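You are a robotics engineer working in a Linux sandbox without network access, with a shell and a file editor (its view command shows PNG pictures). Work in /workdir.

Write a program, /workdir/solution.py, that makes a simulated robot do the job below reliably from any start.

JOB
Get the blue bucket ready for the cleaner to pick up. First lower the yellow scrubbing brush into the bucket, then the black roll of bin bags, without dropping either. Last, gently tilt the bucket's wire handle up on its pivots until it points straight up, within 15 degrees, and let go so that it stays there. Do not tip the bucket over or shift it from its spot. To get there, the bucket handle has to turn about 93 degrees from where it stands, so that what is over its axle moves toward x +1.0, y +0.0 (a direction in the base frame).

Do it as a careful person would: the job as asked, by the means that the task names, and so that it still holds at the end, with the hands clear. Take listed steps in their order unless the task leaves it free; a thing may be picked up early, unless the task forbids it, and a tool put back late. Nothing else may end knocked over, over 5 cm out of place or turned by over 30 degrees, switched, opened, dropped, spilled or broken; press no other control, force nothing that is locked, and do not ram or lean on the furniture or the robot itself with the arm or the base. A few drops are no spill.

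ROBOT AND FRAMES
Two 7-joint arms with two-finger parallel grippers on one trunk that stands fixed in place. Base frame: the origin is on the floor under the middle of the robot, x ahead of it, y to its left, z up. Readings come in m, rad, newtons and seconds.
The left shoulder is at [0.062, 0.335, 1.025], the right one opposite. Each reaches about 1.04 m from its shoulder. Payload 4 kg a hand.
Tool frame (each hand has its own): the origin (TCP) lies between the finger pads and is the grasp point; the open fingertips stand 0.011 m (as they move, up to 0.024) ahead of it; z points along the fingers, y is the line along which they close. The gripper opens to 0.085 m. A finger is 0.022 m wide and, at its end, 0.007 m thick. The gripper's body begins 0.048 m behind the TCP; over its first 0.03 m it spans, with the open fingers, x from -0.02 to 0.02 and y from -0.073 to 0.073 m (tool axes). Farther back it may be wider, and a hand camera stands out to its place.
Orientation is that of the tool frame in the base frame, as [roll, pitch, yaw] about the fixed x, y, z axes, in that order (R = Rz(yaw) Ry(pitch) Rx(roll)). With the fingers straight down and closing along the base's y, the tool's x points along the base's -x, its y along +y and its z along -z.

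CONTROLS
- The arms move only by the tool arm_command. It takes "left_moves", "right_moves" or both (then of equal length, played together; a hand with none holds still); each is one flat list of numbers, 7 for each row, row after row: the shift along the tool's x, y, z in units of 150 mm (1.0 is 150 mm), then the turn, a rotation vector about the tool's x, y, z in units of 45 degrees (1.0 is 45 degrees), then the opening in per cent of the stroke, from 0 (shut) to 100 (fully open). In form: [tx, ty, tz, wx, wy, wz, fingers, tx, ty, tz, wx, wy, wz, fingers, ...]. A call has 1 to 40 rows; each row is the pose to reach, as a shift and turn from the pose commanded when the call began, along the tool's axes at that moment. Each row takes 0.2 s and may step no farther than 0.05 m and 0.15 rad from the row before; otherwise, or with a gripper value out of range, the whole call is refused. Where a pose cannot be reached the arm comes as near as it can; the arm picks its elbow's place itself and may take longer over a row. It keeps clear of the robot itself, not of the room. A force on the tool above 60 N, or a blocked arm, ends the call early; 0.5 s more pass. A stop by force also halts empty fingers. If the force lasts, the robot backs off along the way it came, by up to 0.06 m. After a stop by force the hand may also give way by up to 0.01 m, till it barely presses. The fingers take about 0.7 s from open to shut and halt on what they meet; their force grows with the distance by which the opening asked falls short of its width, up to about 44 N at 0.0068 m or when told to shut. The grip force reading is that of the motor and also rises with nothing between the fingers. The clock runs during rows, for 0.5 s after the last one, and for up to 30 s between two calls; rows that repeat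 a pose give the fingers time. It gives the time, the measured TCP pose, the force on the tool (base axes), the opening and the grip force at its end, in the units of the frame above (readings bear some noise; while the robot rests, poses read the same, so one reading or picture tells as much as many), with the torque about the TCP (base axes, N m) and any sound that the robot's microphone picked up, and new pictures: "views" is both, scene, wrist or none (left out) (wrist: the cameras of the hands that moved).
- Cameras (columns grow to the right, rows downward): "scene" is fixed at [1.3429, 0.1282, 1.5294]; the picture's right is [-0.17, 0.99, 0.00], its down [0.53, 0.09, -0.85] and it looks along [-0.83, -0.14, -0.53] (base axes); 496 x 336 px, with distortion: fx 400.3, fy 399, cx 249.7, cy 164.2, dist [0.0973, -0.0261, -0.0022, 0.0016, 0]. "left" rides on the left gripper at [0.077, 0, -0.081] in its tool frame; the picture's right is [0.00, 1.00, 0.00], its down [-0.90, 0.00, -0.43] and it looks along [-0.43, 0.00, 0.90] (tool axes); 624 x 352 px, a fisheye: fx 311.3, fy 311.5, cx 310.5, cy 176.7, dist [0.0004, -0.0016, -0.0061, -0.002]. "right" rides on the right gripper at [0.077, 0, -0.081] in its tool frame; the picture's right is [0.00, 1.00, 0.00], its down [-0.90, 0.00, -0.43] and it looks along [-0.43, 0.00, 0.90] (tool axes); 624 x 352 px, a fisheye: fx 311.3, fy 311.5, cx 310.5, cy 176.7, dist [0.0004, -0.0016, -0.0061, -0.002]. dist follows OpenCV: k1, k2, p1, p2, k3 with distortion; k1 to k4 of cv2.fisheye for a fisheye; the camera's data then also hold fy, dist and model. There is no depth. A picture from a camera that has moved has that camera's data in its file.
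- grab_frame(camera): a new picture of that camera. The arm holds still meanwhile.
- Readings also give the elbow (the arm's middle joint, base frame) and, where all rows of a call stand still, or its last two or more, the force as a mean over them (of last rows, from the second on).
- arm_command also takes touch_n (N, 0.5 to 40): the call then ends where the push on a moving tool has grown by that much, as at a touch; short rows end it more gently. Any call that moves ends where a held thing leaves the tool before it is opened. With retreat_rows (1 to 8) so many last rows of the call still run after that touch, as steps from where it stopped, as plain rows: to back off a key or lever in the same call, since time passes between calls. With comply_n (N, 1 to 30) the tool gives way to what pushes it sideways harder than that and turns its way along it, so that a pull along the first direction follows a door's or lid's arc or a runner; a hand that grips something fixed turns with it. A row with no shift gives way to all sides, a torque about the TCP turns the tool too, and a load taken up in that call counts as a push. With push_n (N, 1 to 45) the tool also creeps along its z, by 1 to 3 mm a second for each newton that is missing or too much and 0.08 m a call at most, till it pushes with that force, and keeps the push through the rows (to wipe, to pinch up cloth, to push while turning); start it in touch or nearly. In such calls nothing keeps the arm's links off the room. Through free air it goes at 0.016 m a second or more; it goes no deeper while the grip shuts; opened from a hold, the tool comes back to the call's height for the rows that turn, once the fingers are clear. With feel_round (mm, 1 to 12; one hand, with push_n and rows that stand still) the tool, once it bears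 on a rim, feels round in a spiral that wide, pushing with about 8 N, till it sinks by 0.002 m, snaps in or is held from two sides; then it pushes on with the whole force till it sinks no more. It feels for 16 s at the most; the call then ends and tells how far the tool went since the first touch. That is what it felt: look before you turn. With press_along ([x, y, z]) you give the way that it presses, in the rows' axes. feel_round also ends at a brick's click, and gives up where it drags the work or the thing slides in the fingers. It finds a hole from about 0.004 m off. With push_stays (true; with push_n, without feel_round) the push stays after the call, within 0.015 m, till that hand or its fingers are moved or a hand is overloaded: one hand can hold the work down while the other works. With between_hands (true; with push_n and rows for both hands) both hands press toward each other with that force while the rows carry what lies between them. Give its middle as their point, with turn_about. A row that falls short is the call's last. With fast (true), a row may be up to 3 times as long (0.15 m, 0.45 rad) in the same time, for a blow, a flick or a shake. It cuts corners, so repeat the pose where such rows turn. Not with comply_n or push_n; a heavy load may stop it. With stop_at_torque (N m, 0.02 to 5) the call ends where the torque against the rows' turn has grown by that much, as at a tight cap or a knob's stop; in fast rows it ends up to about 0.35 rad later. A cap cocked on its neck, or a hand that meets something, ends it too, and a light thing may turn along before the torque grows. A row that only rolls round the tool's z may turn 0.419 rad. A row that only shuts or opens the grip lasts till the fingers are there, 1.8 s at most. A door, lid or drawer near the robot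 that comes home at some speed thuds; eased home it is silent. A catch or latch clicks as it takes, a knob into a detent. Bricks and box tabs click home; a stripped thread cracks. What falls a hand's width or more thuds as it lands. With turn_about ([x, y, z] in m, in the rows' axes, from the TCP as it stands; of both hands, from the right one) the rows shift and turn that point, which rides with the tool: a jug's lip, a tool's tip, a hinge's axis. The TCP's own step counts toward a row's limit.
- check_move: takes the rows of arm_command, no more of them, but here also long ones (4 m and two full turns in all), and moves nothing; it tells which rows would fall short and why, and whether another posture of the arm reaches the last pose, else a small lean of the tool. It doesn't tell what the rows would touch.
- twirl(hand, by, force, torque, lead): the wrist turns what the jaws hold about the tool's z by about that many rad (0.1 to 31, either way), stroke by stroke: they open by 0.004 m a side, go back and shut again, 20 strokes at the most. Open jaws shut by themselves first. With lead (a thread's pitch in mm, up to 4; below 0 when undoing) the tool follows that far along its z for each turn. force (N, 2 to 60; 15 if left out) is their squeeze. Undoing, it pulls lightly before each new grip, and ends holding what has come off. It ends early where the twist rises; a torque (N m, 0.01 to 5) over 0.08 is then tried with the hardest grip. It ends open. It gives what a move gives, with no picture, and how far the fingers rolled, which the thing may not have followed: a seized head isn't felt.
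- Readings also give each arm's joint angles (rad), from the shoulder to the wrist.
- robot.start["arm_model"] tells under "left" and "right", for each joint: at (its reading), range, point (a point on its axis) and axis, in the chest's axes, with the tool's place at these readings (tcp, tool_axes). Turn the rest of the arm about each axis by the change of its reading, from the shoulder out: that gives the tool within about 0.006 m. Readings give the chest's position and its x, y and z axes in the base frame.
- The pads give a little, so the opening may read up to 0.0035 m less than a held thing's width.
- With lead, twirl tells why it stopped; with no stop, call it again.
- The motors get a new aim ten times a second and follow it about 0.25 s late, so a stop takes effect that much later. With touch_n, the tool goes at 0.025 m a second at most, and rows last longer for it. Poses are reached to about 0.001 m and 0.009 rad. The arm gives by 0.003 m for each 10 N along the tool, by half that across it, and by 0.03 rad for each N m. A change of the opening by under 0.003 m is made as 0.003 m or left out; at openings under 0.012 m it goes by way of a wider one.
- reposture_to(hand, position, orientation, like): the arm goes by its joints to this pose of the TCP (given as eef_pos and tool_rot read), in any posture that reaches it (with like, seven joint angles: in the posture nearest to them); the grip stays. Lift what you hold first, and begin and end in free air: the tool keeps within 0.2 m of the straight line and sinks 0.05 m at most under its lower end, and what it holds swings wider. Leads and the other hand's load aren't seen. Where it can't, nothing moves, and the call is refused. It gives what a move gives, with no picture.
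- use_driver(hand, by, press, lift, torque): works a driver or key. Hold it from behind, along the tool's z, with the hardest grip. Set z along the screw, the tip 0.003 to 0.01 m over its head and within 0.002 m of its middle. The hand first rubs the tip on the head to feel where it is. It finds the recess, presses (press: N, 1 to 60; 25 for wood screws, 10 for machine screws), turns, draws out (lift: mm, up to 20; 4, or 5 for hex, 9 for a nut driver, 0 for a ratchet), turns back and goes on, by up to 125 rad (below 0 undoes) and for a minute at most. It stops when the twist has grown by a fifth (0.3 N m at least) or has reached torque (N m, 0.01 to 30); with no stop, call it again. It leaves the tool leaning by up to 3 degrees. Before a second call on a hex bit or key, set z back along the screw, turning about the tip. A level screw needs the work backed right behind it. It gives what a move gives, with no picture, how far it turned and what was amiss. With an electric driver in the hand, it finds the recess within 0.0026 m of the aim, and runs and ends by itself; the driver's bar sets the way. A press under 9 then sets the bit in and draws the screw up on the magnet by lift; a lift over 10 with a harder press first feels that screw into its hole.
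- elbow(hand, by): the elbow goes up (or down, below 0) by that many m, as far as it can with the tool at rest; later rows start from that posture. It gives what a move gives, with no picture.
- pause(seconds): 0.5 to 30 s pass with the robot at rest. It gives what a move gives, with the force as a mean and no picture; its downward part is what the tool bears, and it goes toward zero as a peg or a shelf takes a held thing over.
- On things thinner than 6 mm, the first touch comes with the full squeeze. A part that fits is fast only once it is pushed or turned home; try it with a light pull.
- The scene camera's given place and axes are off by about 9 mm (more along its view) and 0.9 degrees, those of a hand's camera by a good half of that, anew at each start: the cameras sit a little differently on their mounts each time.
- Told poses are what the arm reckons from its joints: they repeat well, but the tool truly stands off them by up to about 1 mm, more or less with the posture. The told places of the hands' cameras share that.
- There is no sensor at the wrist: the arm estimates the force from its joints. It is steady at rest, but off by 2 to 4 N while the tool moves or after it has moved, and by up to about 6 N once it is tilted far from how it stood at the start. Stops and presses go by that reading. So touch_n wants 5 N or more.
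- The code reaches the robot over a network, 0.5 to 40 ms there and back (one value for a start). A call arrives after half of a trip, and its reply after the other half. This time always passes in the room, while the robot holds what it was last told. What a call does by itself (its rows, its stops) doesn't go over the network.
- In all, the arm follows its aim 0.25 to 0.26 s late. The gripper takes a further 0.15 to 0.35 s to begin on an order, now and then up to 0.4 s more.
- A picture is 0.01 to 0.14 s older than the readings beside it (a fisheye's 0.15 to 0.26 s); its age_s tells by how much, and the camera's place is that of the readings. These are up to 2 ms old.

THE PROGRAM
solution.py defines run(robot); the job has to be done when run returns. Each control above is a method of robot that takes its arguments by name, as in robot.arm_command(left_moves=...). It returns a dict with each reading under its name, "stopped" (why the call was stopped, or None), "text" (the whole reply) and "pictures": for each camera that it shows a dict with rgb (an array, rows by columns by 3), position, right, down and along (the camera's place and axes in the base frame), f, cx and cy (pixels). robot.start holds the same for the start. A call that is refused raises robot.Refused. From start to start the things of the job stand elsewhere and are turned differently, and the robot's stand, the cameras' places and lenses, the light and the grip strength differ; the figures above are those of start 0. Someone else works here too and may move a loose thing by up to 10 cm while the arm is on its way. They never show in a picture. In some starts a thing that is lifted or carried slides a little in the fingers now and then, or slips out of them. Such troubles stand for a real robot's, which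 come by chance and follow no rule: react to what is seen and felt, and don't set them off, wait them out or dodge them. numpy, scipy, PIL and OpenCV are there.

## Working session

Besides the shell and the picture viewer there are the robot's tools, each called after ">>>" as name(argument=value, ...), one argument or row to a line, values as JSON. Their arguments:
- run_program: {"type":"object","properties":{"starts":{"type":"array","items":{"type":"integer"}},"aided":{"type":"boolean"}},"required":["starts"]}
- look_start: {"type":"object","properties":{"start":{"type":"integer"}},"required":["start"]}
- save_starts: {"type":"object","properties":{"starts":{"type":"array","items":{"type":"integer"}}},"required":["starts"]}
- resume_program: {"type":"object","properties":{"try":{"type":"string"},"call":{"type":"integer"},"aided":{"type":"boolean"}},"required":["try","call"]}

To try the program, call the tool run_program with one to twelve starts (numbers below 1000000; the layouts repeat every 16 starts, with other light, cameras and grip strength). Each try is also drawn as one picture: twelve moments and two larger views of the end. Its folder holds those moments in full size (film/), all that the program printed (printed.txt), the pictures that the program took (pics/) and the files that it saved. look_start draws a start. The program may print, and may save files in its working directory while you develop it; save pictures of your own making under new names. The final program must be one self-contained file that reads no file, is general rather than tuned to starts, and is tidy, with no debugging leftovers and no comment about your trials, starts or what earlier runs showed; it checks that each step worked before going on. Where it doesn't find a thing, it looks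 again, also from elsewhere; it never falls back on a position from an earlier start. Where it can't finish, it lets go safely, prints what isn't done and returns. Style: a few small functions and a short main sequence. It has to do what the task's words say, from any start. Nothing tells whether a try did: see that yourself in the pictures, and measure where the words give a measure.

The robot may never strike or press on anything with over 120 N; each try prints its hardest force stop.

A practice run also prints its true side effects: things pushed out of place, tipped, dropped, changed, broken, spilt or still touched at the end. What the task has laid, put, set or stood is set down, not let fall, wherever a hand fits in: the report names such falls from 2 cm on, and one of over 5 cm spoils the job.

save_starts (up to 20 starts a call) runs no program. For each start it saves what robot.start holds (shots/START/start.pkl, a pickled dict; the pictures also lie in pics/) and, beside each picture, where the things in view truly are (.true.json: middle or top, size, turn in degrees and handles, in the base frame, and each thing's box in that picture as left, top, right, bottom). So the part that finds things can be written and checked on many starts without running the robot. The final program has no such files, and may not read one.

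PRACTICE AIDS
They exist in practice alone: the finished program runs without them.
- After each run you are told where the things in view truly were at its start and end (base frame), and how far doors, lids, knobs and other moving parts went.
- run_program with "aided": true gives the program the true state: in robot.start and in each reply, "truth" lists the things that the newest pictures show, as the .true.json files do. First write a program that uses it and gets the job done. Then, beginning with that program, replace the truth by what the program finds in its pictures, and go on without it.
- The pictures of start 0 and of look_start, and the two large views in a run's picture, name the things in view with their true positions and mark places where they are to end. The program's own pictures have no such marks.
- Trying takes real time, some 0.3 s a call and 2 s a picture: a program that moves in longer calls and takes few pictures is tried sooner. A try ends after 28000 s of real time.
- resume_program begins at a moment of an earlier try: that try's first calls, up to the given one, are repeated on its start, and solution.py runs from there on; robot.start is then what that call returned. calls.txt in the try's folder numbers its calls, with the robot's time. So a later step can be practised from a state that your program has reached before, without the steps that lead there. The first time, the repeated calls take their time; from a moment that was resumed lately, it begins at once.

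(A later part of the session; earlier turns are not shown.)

View /workdir/runs/002_start2/film.png

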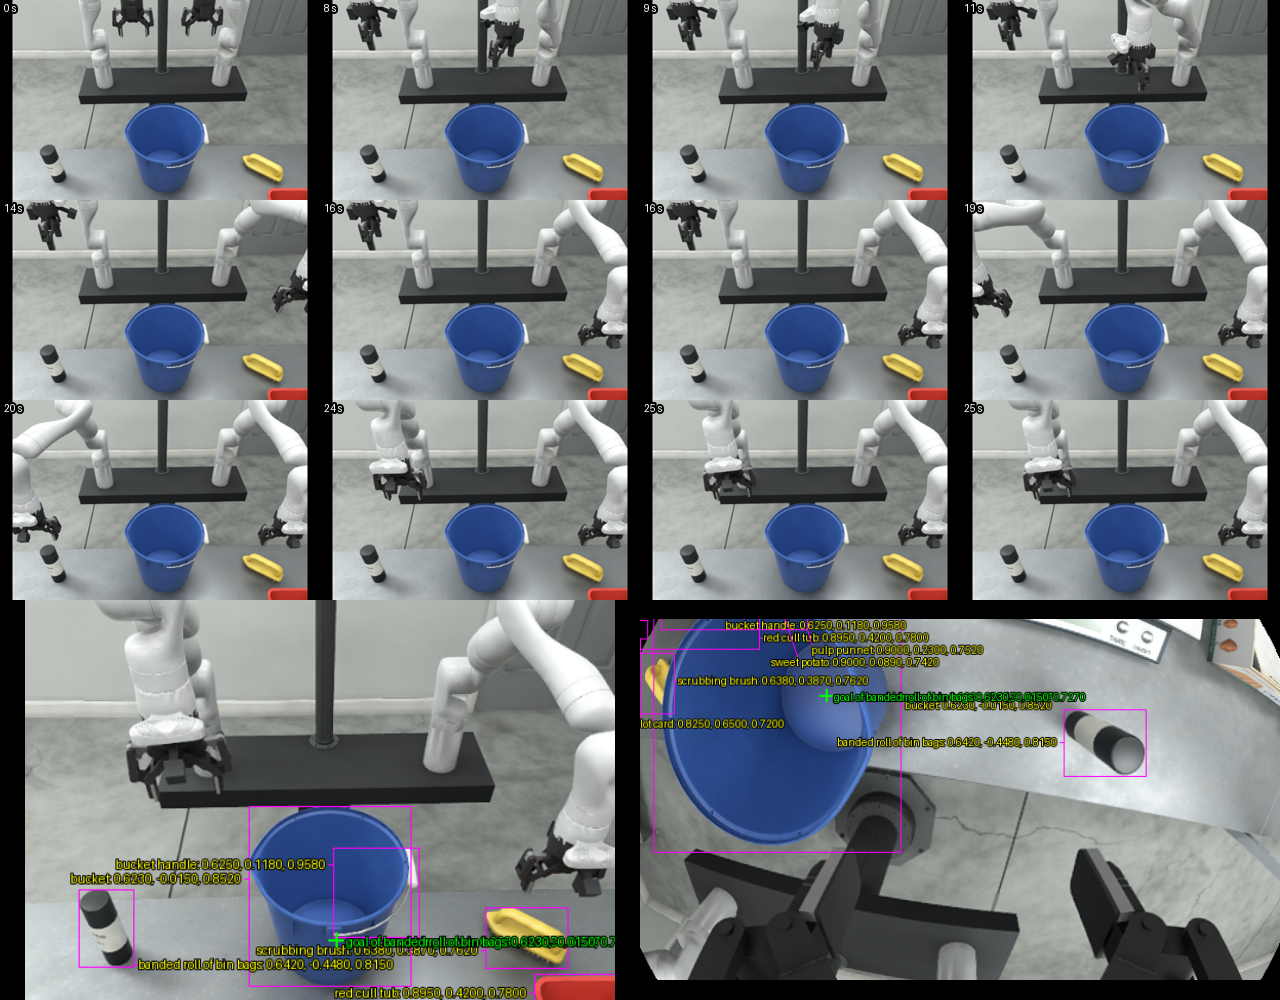

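```bash
cd /workdir; cat > solution.py <<'E'
import numpy as np, pickle
from scipy.spatial.transform import Rotation as Rot
LOG=[]
class Arm:
    def __init__(s, robot, side):
        s.robot, s.side, s.r = robot, side, robot.start
        s.grip = 100
    @property
    def p(s): return np.array(s.r[s.side+'_eef_pos'])
    @property
    def R(s): return Rot.from_euler('xyz', s.r[s.side+'_tool_rot']).as_matrix()
    def rows(s, p, R, step=0.04, turn=0.12):
        d = s.R.T@(np.array(p)-s.p); w = Rot.from_matrix(s.R.T@R).as_rotvec()
        n = int(max(1, np.ceil(np.linalg.norm(d)/step), np.ceil(np.linalg.norm(w)/turn)))
        return [float(x) for i in list(range(1,n+1))+[n] for x in [*(d*i/n/0.15), *(w*i/n/(np.pi/4)), s.grip]]
    def go(s, p, R, **k):
        s.r = s.robot.arm_command(**{s.side+'_moves': s.rows(p,R)}, **k)
        print(s.side, 'err', np.round(s.p-p,4), np.round(Rot.from_matrix(s.R.T@R).magnitude(),4), s.r['stopped'], s.r[s.side+'_joint angles'], s.r['t'])
        LOG.append(dict(s.r))
        return s.r
def down(yaw, lean=0, az=None):
    c,s=np.cos(yaw),np.sin(yaw)
    az=yaw if az is None else az
    return Rot.from_rotvec(lean*np.array([np.sin(az),-np.cos(az),0])).as_matrix()@np.array([[c,s,0],[s,-c,0],[0,0,-1.]])
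def run(robot):
    T={t['name']:t for t in robot.start['truth']}
    L=Arm(robot,'left'); Rr=Arm(robot,'right')
    b=np.array(T['bucket']['centre'])
    Rr.go([0.4,-0.4,1.22],down(np.pi/2))
    L.go([0.42,0.2,1.15],down(-np.pi/2))
    L.go([0.45,0.2,1.10],down(0))
    Rr.go([0.45,-0.15,1.22],down(np.pi/2,1.9),views='both')
    L.go([0.45,0.12,1.10],down(0))
    Rr.go([0.45,-0.15,1.22],down(np.pi/2,1.9),views='both')
    L.go([0.45,0.12,1.10],down(-np.pi/2))
    Rr.go([0.45,-0.15,1.22],down(np.pi/2,1.9),views='both')
    L.grip=25
    L.go([0.45,0.12,1.10],down(-np.pi/2),views='wrist')
    Rr.go([0.45,-0.15,1.22],down(np.pi/2,1.9),views='both')
    L.grip=100
    Rr.go([0.4,-0.45,1.22],down(0.3,0.3))
    for yaw,lean,off,z in [(0,0.5,0.0,1.12),(0,0.7,0.08,1.15),(1.3,0.5,0.03,1.12),(-1.8,0.5,0.03,1.12),(-0.5,0.4,0.0,1.02)]:
        az=np.arctan2(b[1]-0.335,b[0]-0.062)
        L.go([b[0]-off*np.cos(az),b[1]-off*np.sin(az),z],down(yaw,lean,az),views='wrist')
    L.go([0.5,0.2,1.15],down(0,0.3))
    h=T['scrubbing brush']['handles'][0]
    L.go([h[0],h[1],1.0],down(0,0.2),views='wrist')
    L.go([h[0],h[1],0.88],down(0,0.2),views='wrist')
    L.go([h[0],h[1],0.88],down(0.9,0.0),views='wrist')
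    L.go([h[0],h[1],0.88],down(-0.9,0.0),views='wrist')
    pickle.dump(LOG,open('log.pkl','wb'))
E
```

```text
(no output)
```

>>> run_program(
  starts=[2],
  aided=true,
)

```text
start 2: the program ran to its end; ended at 58 s after 21 calls; force stops 0; side effects: none; picture: runs/003_start2/film.png
truly, at the start (base frame, m): scrubbing brush middle [0.638, 0.387, 0.762], turned -128.0 degrees; bucket middle [0.623, -0.015, 0.852], turned 179.0 degrees; banded roll of bin bags middle [0.642, -0.448, 0.815], turned 34.0 degrees; bucket handle middle [0.625, 0.118, 0.958], turned to 93.0 degrees (shut 93.0, open -93.0)
truly, at the end (base frame, m): scrubbing brush middle [0.638, 0.387, 0.762], turned -128.0 degrees; bucket middle [0.623, -0.015, 0.852], turned 179.0 degrees; banded roll of bin bags middle [0.642, -0.448, 0.815], turned 34.0 degrees; bucket handle middle [0.625, 0.118, 0.958], turned to 93.0 degrees (shut 93.0, open -93.0); red cull tub middle [0.895, 0.42, 0.78], turned -90.0 degrees; pulp punnet middle [0.9, 0.23, 0.752], turned -92.0 degrees; lot card middle [0.825, 0.65, 0.72], turned -88.0 degrees; stamp drawer middle [0.668, 0.18, 0.593], slid to 0.0 (shut 0.0, open 0.38); label drawer middle [0.668, 0.645, 0.593], slid to 0.0 (shut 0.0, open 0.38); sweet potato middle [0.9, 0.089, 0.742], turned 6.0 degrees
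truly, parts that move: bucket handle turns from 93 (shut) to -93 (open) degrees: 93 at the start, 93 to 93 on the way, 93 at the end; print button slides from 0 (shut) to 3 (open) mm: -0 at the start, -0 to -0 on the way, -0 at the end; label drawer slides from 0 (shut) to 380 (open) mm: 0 at the start, 0 to 0 on the way, 0 at the end; stamp drawer slides from 0 (shut) to 380 (open) mm: 0 at the start, 0 to 0 on the way, 0 at the end
right err [ 0.     -0.0001  0.0005] 0.0052 None [0.077, 0.099, 0.337, 1.196, -0.035, 1.848, 1.815] 3.5
left err [-0.0002  0.0004 -0.0003] 0.0053 None [0.461, 0.161, 0.141, 1.349, -0.017, 1.632, 1.25] 7.0
left err [0.0002 0.0002 0.0004] 0.0069 None [0.595, 0.236, 0.374, 1.422, -0.094, 1.499, -0.223] 10.6
right err [-0.0006  0.0002 -0.0006] 0.0103 None [-0.471, 0.593, -0.264, 1.963, -1.478, 1.862, 2.484] 14.5
left err [ 0.0002 -0.0007 -0.0002] 0.0026 None [0.71, 0.316, 0.318, 1.316, -0.096, 1.527, -0.403] 15.8
right err [-0.0003  0.      0.0003] 0.0073 None [-0.497, 0.599, -0.302, 1.955, -1.468, 1.843, 2.491] 16.7
left err [0.0004 0.0002 0.    ] 0.0074 None [0.504, 0.307, 0.017, 1.314, 0.0, 1.513, 1.086] 20.2
right err [-0.0006  0.     -0.0007] 0.0074 None [-0.524, 0.602, -0.335, 1.967, -1.466, 1.819, 2.491] 21.2
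left err [-0.0008  0.0004  0.    ] 0.0059 None [0.504, 0.311, 0.019, 1.309, -0.003, 1.524, 1.079] 22.8
right err [0.0006 0.0001 0.0004] 0.0069 None [-0.545, 0.611, -0.372, 1.951, -1.454, 1.803, 2.485] 23.7
right err [ 0.0008 -0.0001 -0.0004] 0.0068 None [-0.717, -0.024, -0.18, 1.368, -0.225, 1.597, 0.806] 27.9
left err [ 0.0003  0.0006 -0.0006] 0.0071 None [0.723, 0.492, 0.333, 1.112, -0.236, 1.065, -0.403] 32.1
left err [ 0.0007 -0.0017  0.001 ] 0.0061 None [0.826, 0.171, 0.34, 1.571, -0.131, 0.714, -0.436] 34.2
left err [-0.0002 -0.0001 -0.0002] 0.008 None [0.909, 0.442, 0.607, 1.236, -0.363, 1.052, -1.614] 37.1
left err [-0.0005  0.0001 -0.0001] 0.0037 None [0.515, 0.41, -0.047, 1.225, 0.019, 1.005, 1.244] 43.1
left err [0.0003 0.0008 0.0003] 0.0034 None [0.677, 0.592, 0.248, 1.21, -0.195, 0.962, 0.08] 46.0
left err [ 0.     -0.0001 -0.0008] 0.0043 None [0.712, 0.133, 0.428, 1.438, 0.031, 1.292, -0.3] 48.1
left err [0.0004 0.0005 0.0001] 0.0064 None [0.145, 0.581, 0.48, 1.274, -0.328, 1.162, 0.349] 50.6
left err [ 0.0004 -0.0007  0.0004] 0.0056 None [0.133, 0.696, 0.435, 1.482, -0.414, 0.85, 0.428] 52.1
left err [-0.0004  0.0005 -0.0007] 0.005 None [0.208, 0.857, 0.66, 1.22, -0.511, 1.225, -0.447] 54.4
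left err [0.0004 0.0002 0.0008] 0.0052 None [0.012, 0.801, 0.253, 1.203, -0.202, 1.161, 1.145] 58.1
```

```bash
cd /workdir; ls runs/003_start2 runs/003_start2/pics; cat > dev/cam.py <<'E'
import numpy as np, cv2, json
from PIL import Image
def load(prefix):
    c=json.load(open(prefix+'.json'))
    c={k:(np.array(v) if isinstance(v,list) else v) for k,v in c.items()}
    c['rgb']=np.array(Image.open(prefix+'.png').convert('RGB'))
    return c
def project(c,P):
    P=np.atleast_2d(P)-c['position']
    x,y,z=P@c['right'],P@c['down'],P@c['along']
    k=c['dist']
    if c['model']=='fisheye':
        r=np.hypot(x,y)+1e-12; t=np.arctan2(r,z)
        td=t*(1+k[0]*t**2+k[1]*t**4+k[2]*t**6+k[3]*t**8)
        u,v=td*x/r,td*y/r
    else:
        a,b=x/z,y/z; r2=a*a+b*b; g=1+k[0]*r2+k[1]*r2**2+k[4]*r2**3
        u=a*g+2*k[2]*a*b+k[3]*(r2+2*a*a); v=b*g+k[2]*(r2+2*b*b)+2*k[3]*a*b
    return np.stack([c['f']*u+c['cx'],c['fy']*v+c['cy']],-1)
def rays(c,uv):
    uv=np.atleast_2d(np.asarray(uv,float))
    u=(uv[:,0]-c['cx'])/c['f']; v=(uv[:,1]-c['cy'])/c['fy']; k=c['dist']
    if c['model']=='fisheye':
        td=np.hypot(u,v)+1e-12; t=td.copy()
        for _ in range(8): t=td/(1+k[0]*t**2+k[1]*t**4+k[2]*t**6+k[3]*t**8)
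        d=np.stack([np.sin(t)*u/td,np.sin(t)*v/td,np.cos(t)],-1)
    else:
        a,b=u.copy(),v.copy()
        for _ in range(10):
            r2=a*a+b*b; g=1+k[0]*r2+k[1]*r2**2+k[4]*r2**3
            a=(u-2*k[2]*a*b-k[3]*(r2+2*a*a))/g; b=(v-k[2]*(r2+2*b*b)-2*k[3]*a*b)/g
        d=np.stack([a,b,np.ones_like(a)],-1); d/=np.linalg.norm(d,axis=1)[:,None]
    return d@np.array([c['right'],c['down'],c['along']])
def montage(files,out,cols=2,z=1):
    ims=[Image.open(f).convert('RGB') if isinstance(f,str) else Image.fromarray(f) for f in files]
    w=int(max(i.width for i in ims)*z);h=int(max(i.height for i in ims)*z)
    m=Image.new('RGB',(w*cols,h*((len(ims)+cols-1)//cols)))
    for k,i in enumerate(ims): m.paste(i.resize((int(i.width*z),int(i.height*z)),Image.BICUBIC),(w*(k%cols),h*(k//cols)))
    m.save(out)
E
cd dev; python3 - <<'E'
from cam import *
import glob
f=sorted(glob.glob('../runs/003_start2/pics/0*_right.png')+glob.glob('../runs/003_start2/pics/0*_left.png'))
f=[x for x in f if '000_' not in x]
print(f)
montage(f,'../pics/z.png',3)
E
```

```text
runs/003_start2:
calls.txt
film
film.png
log.pkl
pics
printed.txt
solution.py

runs/003_start2/pics:
000_left.json
000_left.png
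000_right.json
000_right.png
000_scene.json
000_scene.png
005_right.json
005_right.png
005_scene.json
005_scene.png
007_right.json
007_right.png
007_scene.json
007_scene.png
009_right.json
009_right.png
009_scene.json
009_scene.png
010_left.json
010_left.png
011_right.json
011_right.png
011_scene.json
011_scene.png
013_left.json
013_left.png
015_left.json
015_left.png
016_left.json
016_left.png
018_left.json
018_left.png
020_left.json
020_left.png
023_left.json
023_left.png
024_left.json
024_left.png
025_left.json
025_left.png
027_left.json
027_left.png
['../runs/003_start2/pics/005_right.png', '../runs/003_start2/pics/007_right.png', '../runs/003_start2/pics/009_right.png', '../runs/003_start2/pics/010_left.png', '../runs/003_start2/pics/011_right.png', '../runs/003_start2/pics/013_left.png', '../runs/003_start2/pics/015_left.png', '../runs/003_start2/pics/016_left.png', '../runs/003_start2/pics/018_left.png', '../runs/003_start2/pics/020_left.png', '../runs/003_start2/pics/023_left.png', '../runs/003_start2/pics/024_left.png', '../runs/003_start2/pics/025_left.png', '../runs/003_start2/pics/027_left.png']
```

View /workdir/pics/z.png

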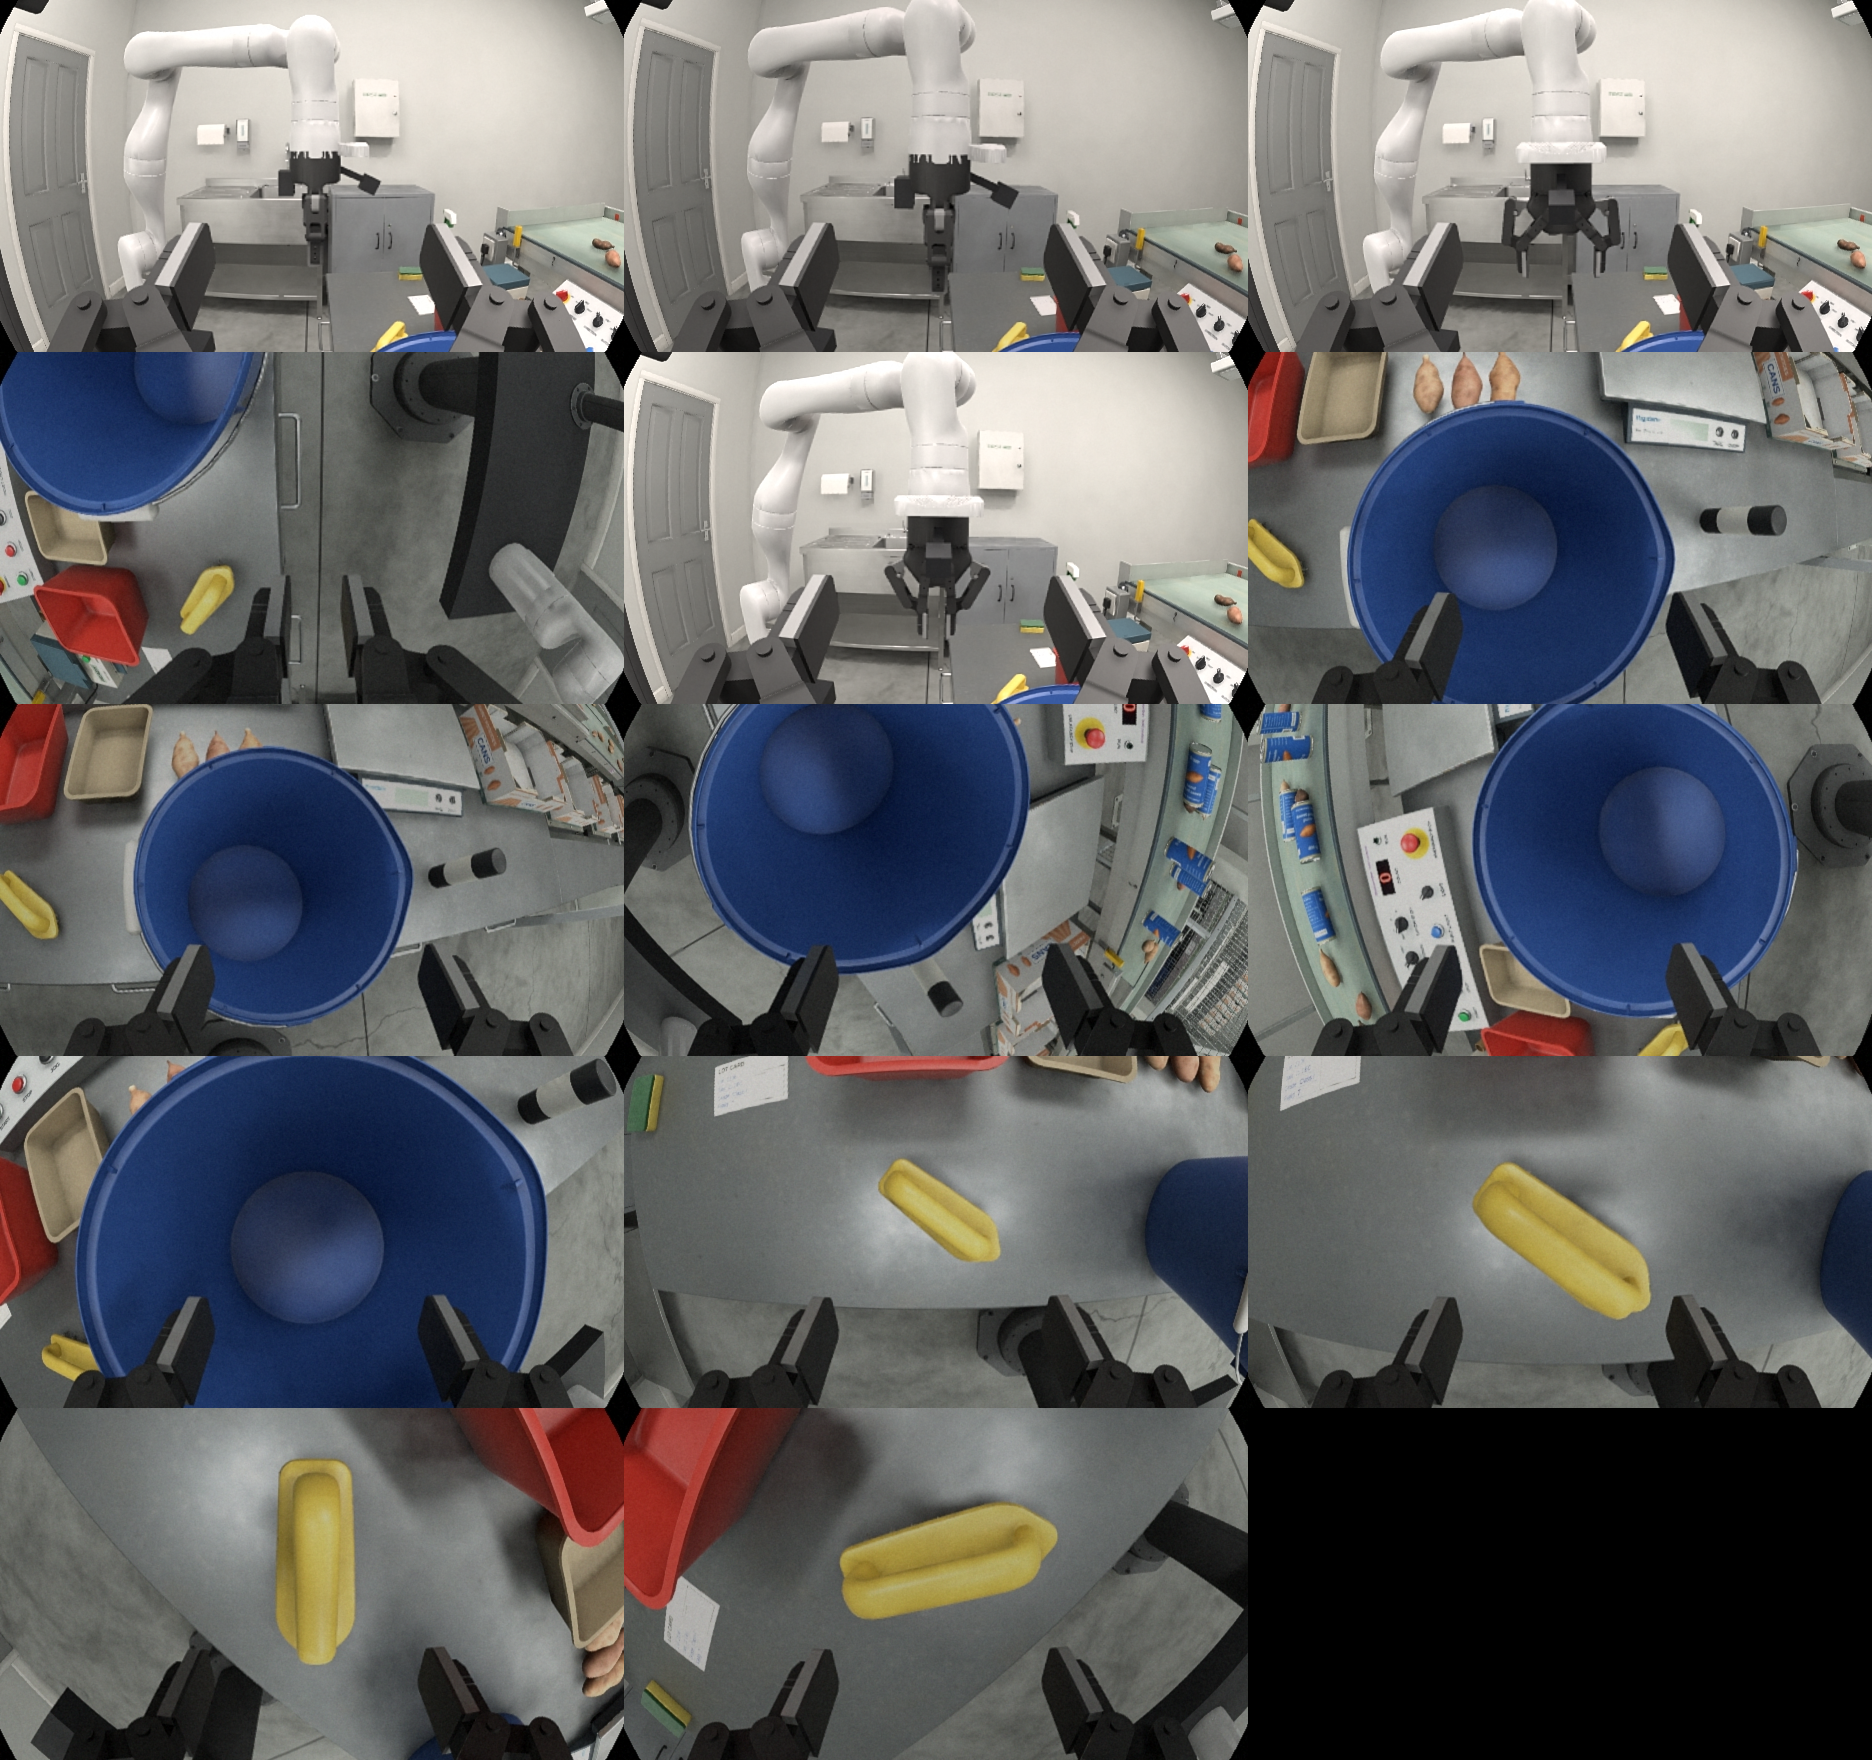

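```bash
cd /workdir/dev; python3 - <<'E'
from cam import *
def rect(c,O,U,V,ur,vr,res=0.0005):
    us=np.arange(ur[0],ur[1],res); vs=np.arange(vr[0],vr[1],res)
    P=O+us[None,:,None]*U+vs[:,None,None]*V
    uv=project(c,P.reshape(-1,3)).reshape(len(vs),len(us),2).astype(np.float32)
    im=cv2.remap(c['rgb'],uv[...,0],uv[...,1],cv2.INTER_CUBIC)
    im=(255*(im/255.)**0.7).astype(np.uint8)
    for u in np.arange(np.ceil(ur[0]/.02)*.02,ur[1],.02):
        x=int(round((u-ur[0])/res)); im[::3,min(x,im.shape[1]-1)]=(255,0,0); cv2.putText(im,str(int(round(u*1000))),(x-12,12),0,0.35,(0,0,255))
    for v in np.arange(np.ceil(vr[0]/.02)*.02,vr[1],.02):
        y=int(round((v-vr[0])/res)); im[min(y,im.shape[0]-1),::3]=(255,0,0); cv2.putText(im,str(int(round(v*1000))),(0,y),0,0.35,(0,0,255))
    return im
O=np.array([0.45,0.12,1.10])
ims=[rect(load('../runs/003_start2/pics/%s_right'%k),O,np.array([1,0,0]),np.array([0,0,-1]),(-.13,.13),(-.38,.04)) for k in ['007','009','011']]
montage(ims,'../pics/z.png',3)
print(load('../runs/003_start2/pics/007_right')['position'])
E
```

```text
[ 0.4499 -0.2524  1.2673]
```

View /workdir/pics/z.png

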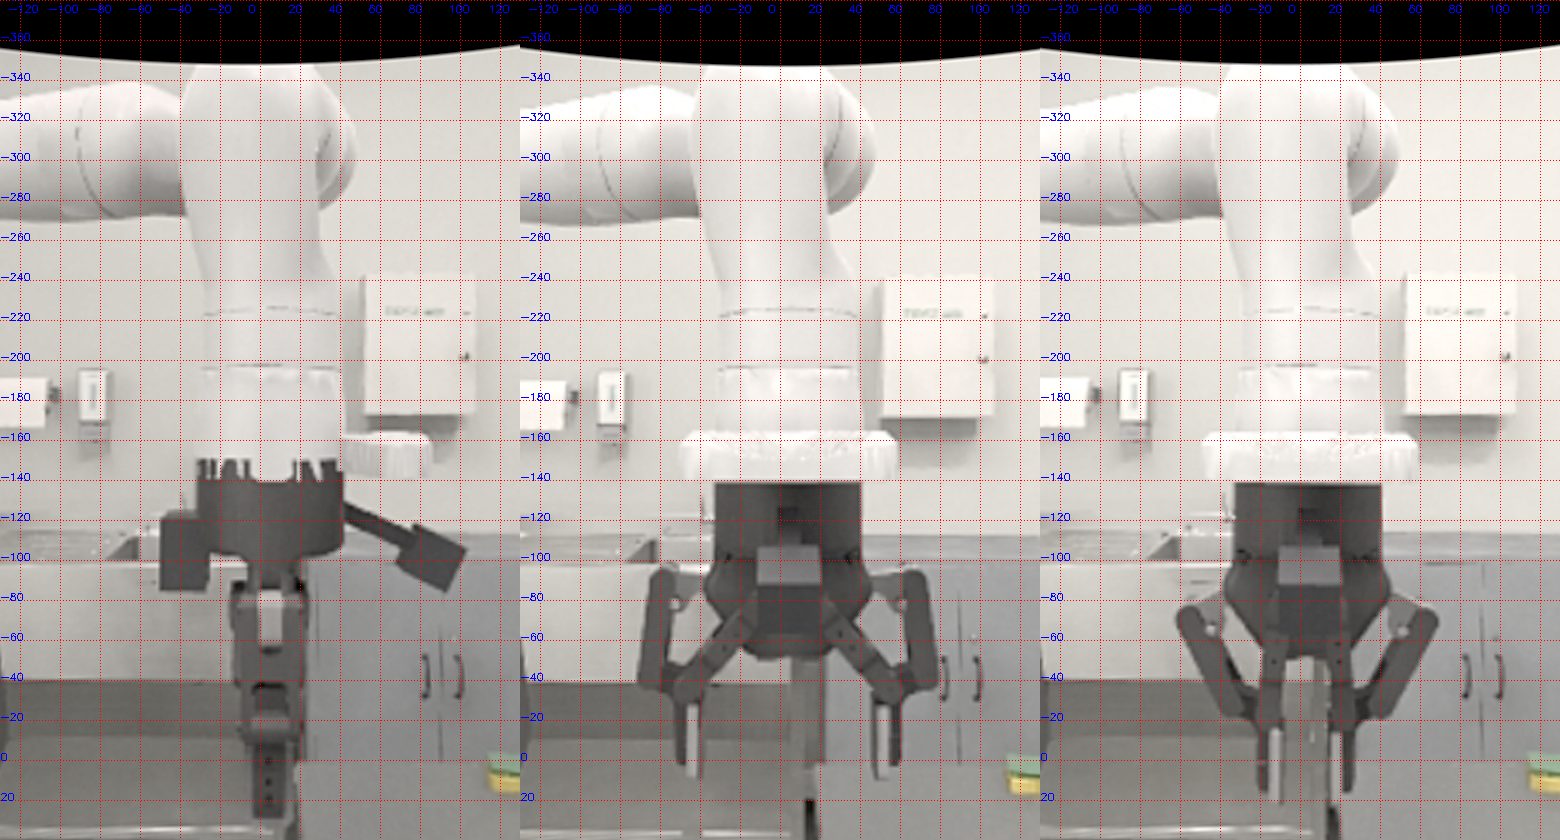

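```bash
cd /workdir/dev; cat > fitrim.py <<'E'
from cam import *
from scipy.optimize import least_squares
from scipy.spatial.transform import Rotation as Rot
from scipy import ndimage as ni
def blue(c):
    f=cv2.GaussianBlur(c['rgb'].astype(np.float32),(0,0),0.7)
    return (f[...,2]-f[...,0])/(f[...,2]+f[...,0]+10), f
def adj(c,x):
    A=np.array([c['right'],c['down'],c['along']])
    B=Rot.from_rotvec(x[3:6]).as_matrix().T@A
    d=dict(c); d['position']=c['position']+x[:3]@A; d['right'],d['down'],d['along']=B
    return d
def edges(c,ctr,R=0.131,z=0.982,span=14):
    a=np.linspace(0,2*np.pi,180,endpoint=False)
    P=np.stack([ctr[0]+R*np.cos(a),ctr[1]+R*np.sin(a),z+0*a],-1)
    u=project(c,P); t=np.roll(u,-1,0)-np.roll(u,1,0); n=np.stack([t[:,1],-t[:,0]],-1); n/=np.linalg.norm(n,axis=1)[:,None]
    n*=np.sign(np.sum(n*(u-u.mean(0)),1))[:,None]
    b,f=blue(c); ch=f[...,2]-f[...,0]
    s=np.arange(-span,span+.01,.25); out=[];ang=[]
    for ui,ni_,ai in zip(u,n,a):
        q=ui+s[:,None]*ni_
        if q.min()<1 or q[:,0].max()>622 or q[:,1].max()>350: continue
        v=ni.map_coordinates(ch,q.T[::-1],order=1); bb=ni.map_coordinates(b,q.T[::-1],order=1); lum=ni.map_coordinates(f.mean(-1),q.T[::-1],order=1)
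        k=np.where((bb[:-1]>.25)&(bb[1:]<=.25))[0]
        if len(k)!=1 or bb[0]<.3 or bb[-1]>.15 or lum[-1]<45: continue
        k=k[0]
        if k<12 or k>len(s)-13: continue
        h=(v[k-11]+v[k+11])/2
        kk=np.where((v[:-1]>h)&(v[1:]<=h))[0]
        if not len(kk): continue
        kk=kk[np.argmin(abs(kk-k))]
        out.append(q[kk]+(v[kk]-h)/(v[kk]-v[kk+1])*.25*ni_); ang.append(ai)
    return np.array(out),np.array(ang)
if __name__=='__main__':
    C=[load('../runs/003_start2/pics/%s_left'%k) for k in ['013','015','016','018','020','010']]
    ctr=np.array([0.623,-0.015])
    E=[edges(c,ctr) for c in C]
    def rad(c,e,x):
        c=adj(c,x); d=rays(c,e); P=c['position']+d*((x[8]-c['position'][2])/d[:,2])[:,None]
        return np.hypot(P[:,0]-x[6],P[:,1]-x[7])
    def res(x): return np.concatenate([(rad(c,e,x)-x[9])[abs((a+np.pi/2+np.pi)%(2*np.pi)-np.pi)>0.6]/0.0005 for c,(e,a) in zip(C,E)]+[x[:3]/0.004,x[3:6]/0.006])
    r=least_squares(res,[0,0,0,0,0,0,*ctr,0.982,0.131],loss='cauchy',x_scale=0.001)
    print(np.round(r.x,4)); np.save('cal003.npy',r.x)
    import matplotlib; matplotlib.use('Agg'); import matplotlib.pyplot as plt
    plt.figure(figsize=(14,6))
    for c,(e,a) in zip(C,E): plt.plot(np.degrees(a),rad(c,e,r.x),'.')
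    plt.grid(); plt.savefig('../pics/z.png')
E
python3 fitrim.py
```

```text
[ 3.000e-04 -5.200e-03  1.300e-03 -8.500e-03 -6.500e-03  3.500e-03
  6.249e-01 -1.610e-02  9.806e-01  1.382e-01]Traceback (most recent call last):
  File "/workdir/dev/fitrim.py", line 44, in <module>
    import matplotlib; matplotlib.use('Agg'); import matplotlib.pyplot as plt
    ^^^^^^^^^^^^^^^^^
ModuleNotFoundError: No module named 'matplotlib'
```

```bash
cd /workdir/dev; cat >> cam.py <<'E'
def plot(series,out,W=1400,H=600,xr=None,yr=None,equal=False):
    X=np.concatenate([s[0] for s in series]);Y=np.concatenate([s[1] for s in series])
    xr=xr or (X.min(),X.max()); yr=yr or (Y.min(),Y.max())
    if equal: H=int(W*(yr[1]-yr[0])/(xr[1]-xr[0]))
    im=np.full((H+40,W+70,3),255,np.uint8)
    fx=lambda x:(60+(np.asarray(x)-xr[0])/(xr[1]-xr[0])*W).astype(int); fy=lambda y:(10+H-(np.asarray(y)-yr[0])/(yr[1]-yr[0])*H).astype(int)
    def ticks(r):
        st=10**np.floor(np.log10((r[1]-r[0])/8)); st*=[m for m in (1,2,5,10) if (r[1]-r[0])/(st*m)<20][0]
        return np.arange(np.ceil(r[0]/st)*st,r[1],st)
    for t in ticks(xr): cv2.line(im,(int(fx(t)),10),(int(fx(t)),H+10),(220,220,220)); cv2.putText(im,'%.4g'%round(t,6),(int(fx(t))-15,H+28),0,0.4,(0,0,0))
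    for t in ticks(yr): cv2.line(im,(60,int(fy(t))),(W+60,int(fy(t))),(220,220,220)); cv2.putText(im,'%.4g'%round(t,6),(2,int(fy(t))+4),0,0.4,(0,0,0))
    col=[(255,0,0),(0,160,0),(0,0,255),(200,160,0),(200,0,200),(0,180,180),(0,0,0),(130,130,130)]
    for k,(x,y) in enumerate(series):
        for a,b in zip(fx(x),fy(y)): cv2.circle(im,(int(a),int(b)),2,col[k%8],-1)
    Image.fromarray(im).save(out)
E
python3 - <<'E'
s=open('fitrim.py').read()
s=s[:s.index('    import matplotlib')]+"    plot([(np.degrees(a),rad(c,e,r.x)) for c,(e,a) in zip(C,E)],'../pics/z.png')\n"
s=s.replace('R=0.131,','R=0.138,')
open('fitrim.py','w').write(s)
E
python3 fitrim.py
```

```text
[-0.005  -0.0038 -0.0025 -0.0083  0.0094  0.001   0.6231 -0.0146  0.9839
  0.1382]
```

View /workdir/pics/z.png

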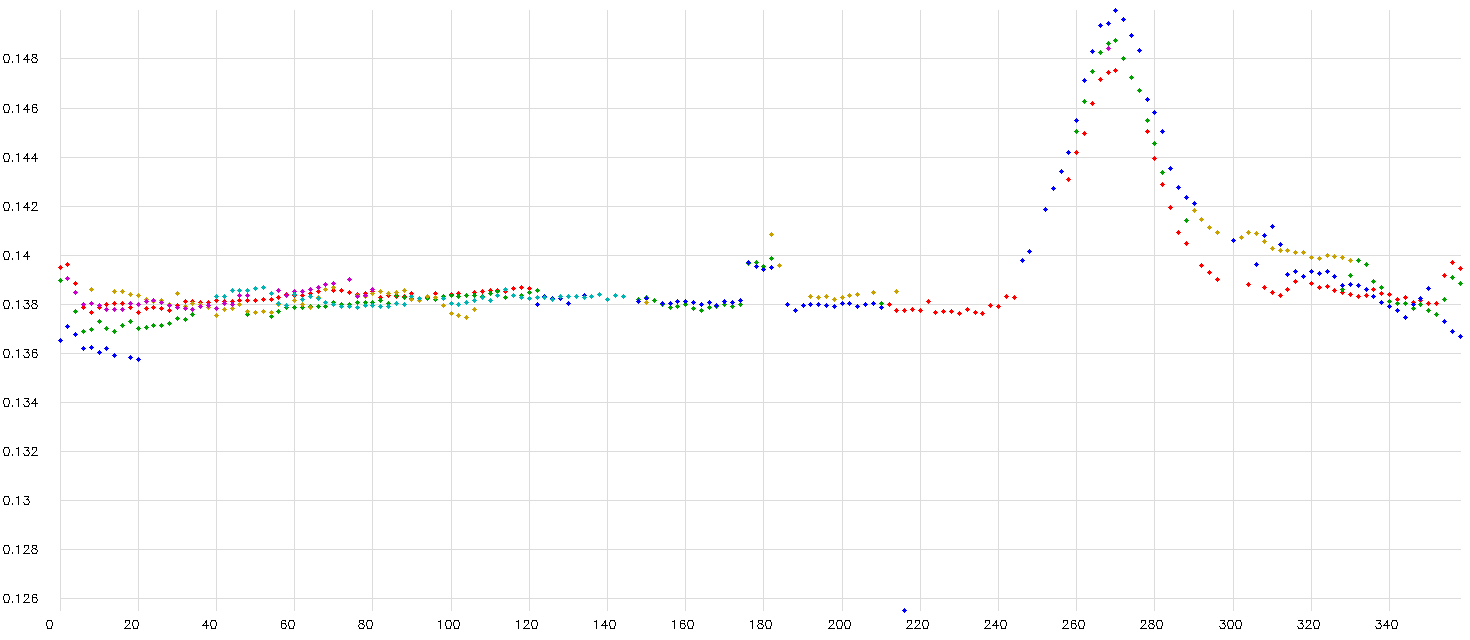

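```bash
cd /workdir/dev; cat > fitrim2.py <<'E'
from fitrim import *
C=[load('../runs/003_start2/pics/%s_left'%k) for k in ['013','015','016','018','020','010']]
ctr=np.array([0.623,-0.015])
E=[edges(c,ctr) for c in C]
def dist(c,e,x):
    c=adj(c,x); d=rays(c,e); P=c['position']+d*((x[8]-c['position'][2])/d[:,2])[:,None]
    q=P[:,:2]-x[6:8]; r=np.hypot(*q.T); dr=np.sum(q*d[:,:2],1)/r
    cos=abs(d[:,2])/np.hypot(d[:,2],dr)
    return (r-x[9])*cos-x[10]
def res(x): return np.concatenate([(dist(c,e,x))[abs((a+np.pi/2+np.pi)%(2*np.pi)-np.pi)>0.6]/0.0003 for c,(e,a) in zip(C,E)]+[x[:3]/0.004,x[3:6]/0.006])
r=least_squares(res,[0,0,0,0,0,0,*ctr,0.982,0.134,0.004],loss='cauchy',x_scale=0.001)
print(np.round(r.x,4)); np.save('cal003.npy',r.x)
plot([(np.degrees(a),dist(c,e,r.x)) for c,(e,a) in zip(C,E)],'../pics/z.png',yr=(-.003,.012))
x=r.x
def rect(c,O,U,V,ur,vr,res=0.0005,g=.02):
    us=np.arange(ur[0],ur[1],res); vs=np.arange(vr[0],vr[1],res)
    P=O+us[None,:,None]*U+vs[:,None,None]*V
    uv=project(c,P.reshape(-1,3)).reshape(len(vs),len(us),2).astype(np.float32)
    im=cv2.remap(c['rgb'],uv[...,0],uv[...,1],cv2.INTER_CUBIC)
    im=(255*(im/255.)**0.7).astype(np.uint8)
    for u in np.arange(np.ceil(ur[0]/g)*g,ur[1],g):
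        x=int(round((u-ur[0])/res)); im[::3,min(x,im.shape[1]-1)]=(255,0,0); cv2.putText(im,str(int(round(u*1000))),(x-12,12),0,0.35,(255,255,255))
    for v in np.arange(np.ceil(vr[0]/g)*g,vr[1],g):
        y=int(round((v-vr[0])/res)); im[min(y,im.shape[0]-1),::3]=(255,0,0); cv2.putText(im,str(int(round(v*1000))),(0,y),0,0.35,(255,255,255))
    return im
X,Y,Z=np.eye(3)
ims=[rect(adj(C[4],x),np.array([*ctr,0.727]),X,-Y,(-.17,.17),(-.17,.17)),rect(adj(C[0],x),np.array([*ctr,0.98]),X,-Y,(-.17,.17),(-.17,.17)),rect(adj(C[5],x),np.array([*ctr,0.957]),X,-Y,(-.17,.17),(-.17,.17))]
a=np.radians(-128); U=np.array([np.cos(a),np.sin(a),0]); V=np.array([np.sin(a),-np.cos(a),0])
for k,z in [('025',.755),('027',.755),('025',.795)]:
    ims.append(rect(adj(load('../runs/003_start2/pics/%s_left'%k),x),np.array([.638,.387,z]),U,V,(-.1,.1),(-.1,.1),0.0003,.01))
montage(ims,'../pics/z2.png',3)
E
python3 fitrim2.py
```

```text
[-0.0032 -0.0044 -0.0018 -0.0091  0.0041  0.0015  0.6236 -0.015   0.9801
  0.1333  0.0056]
```

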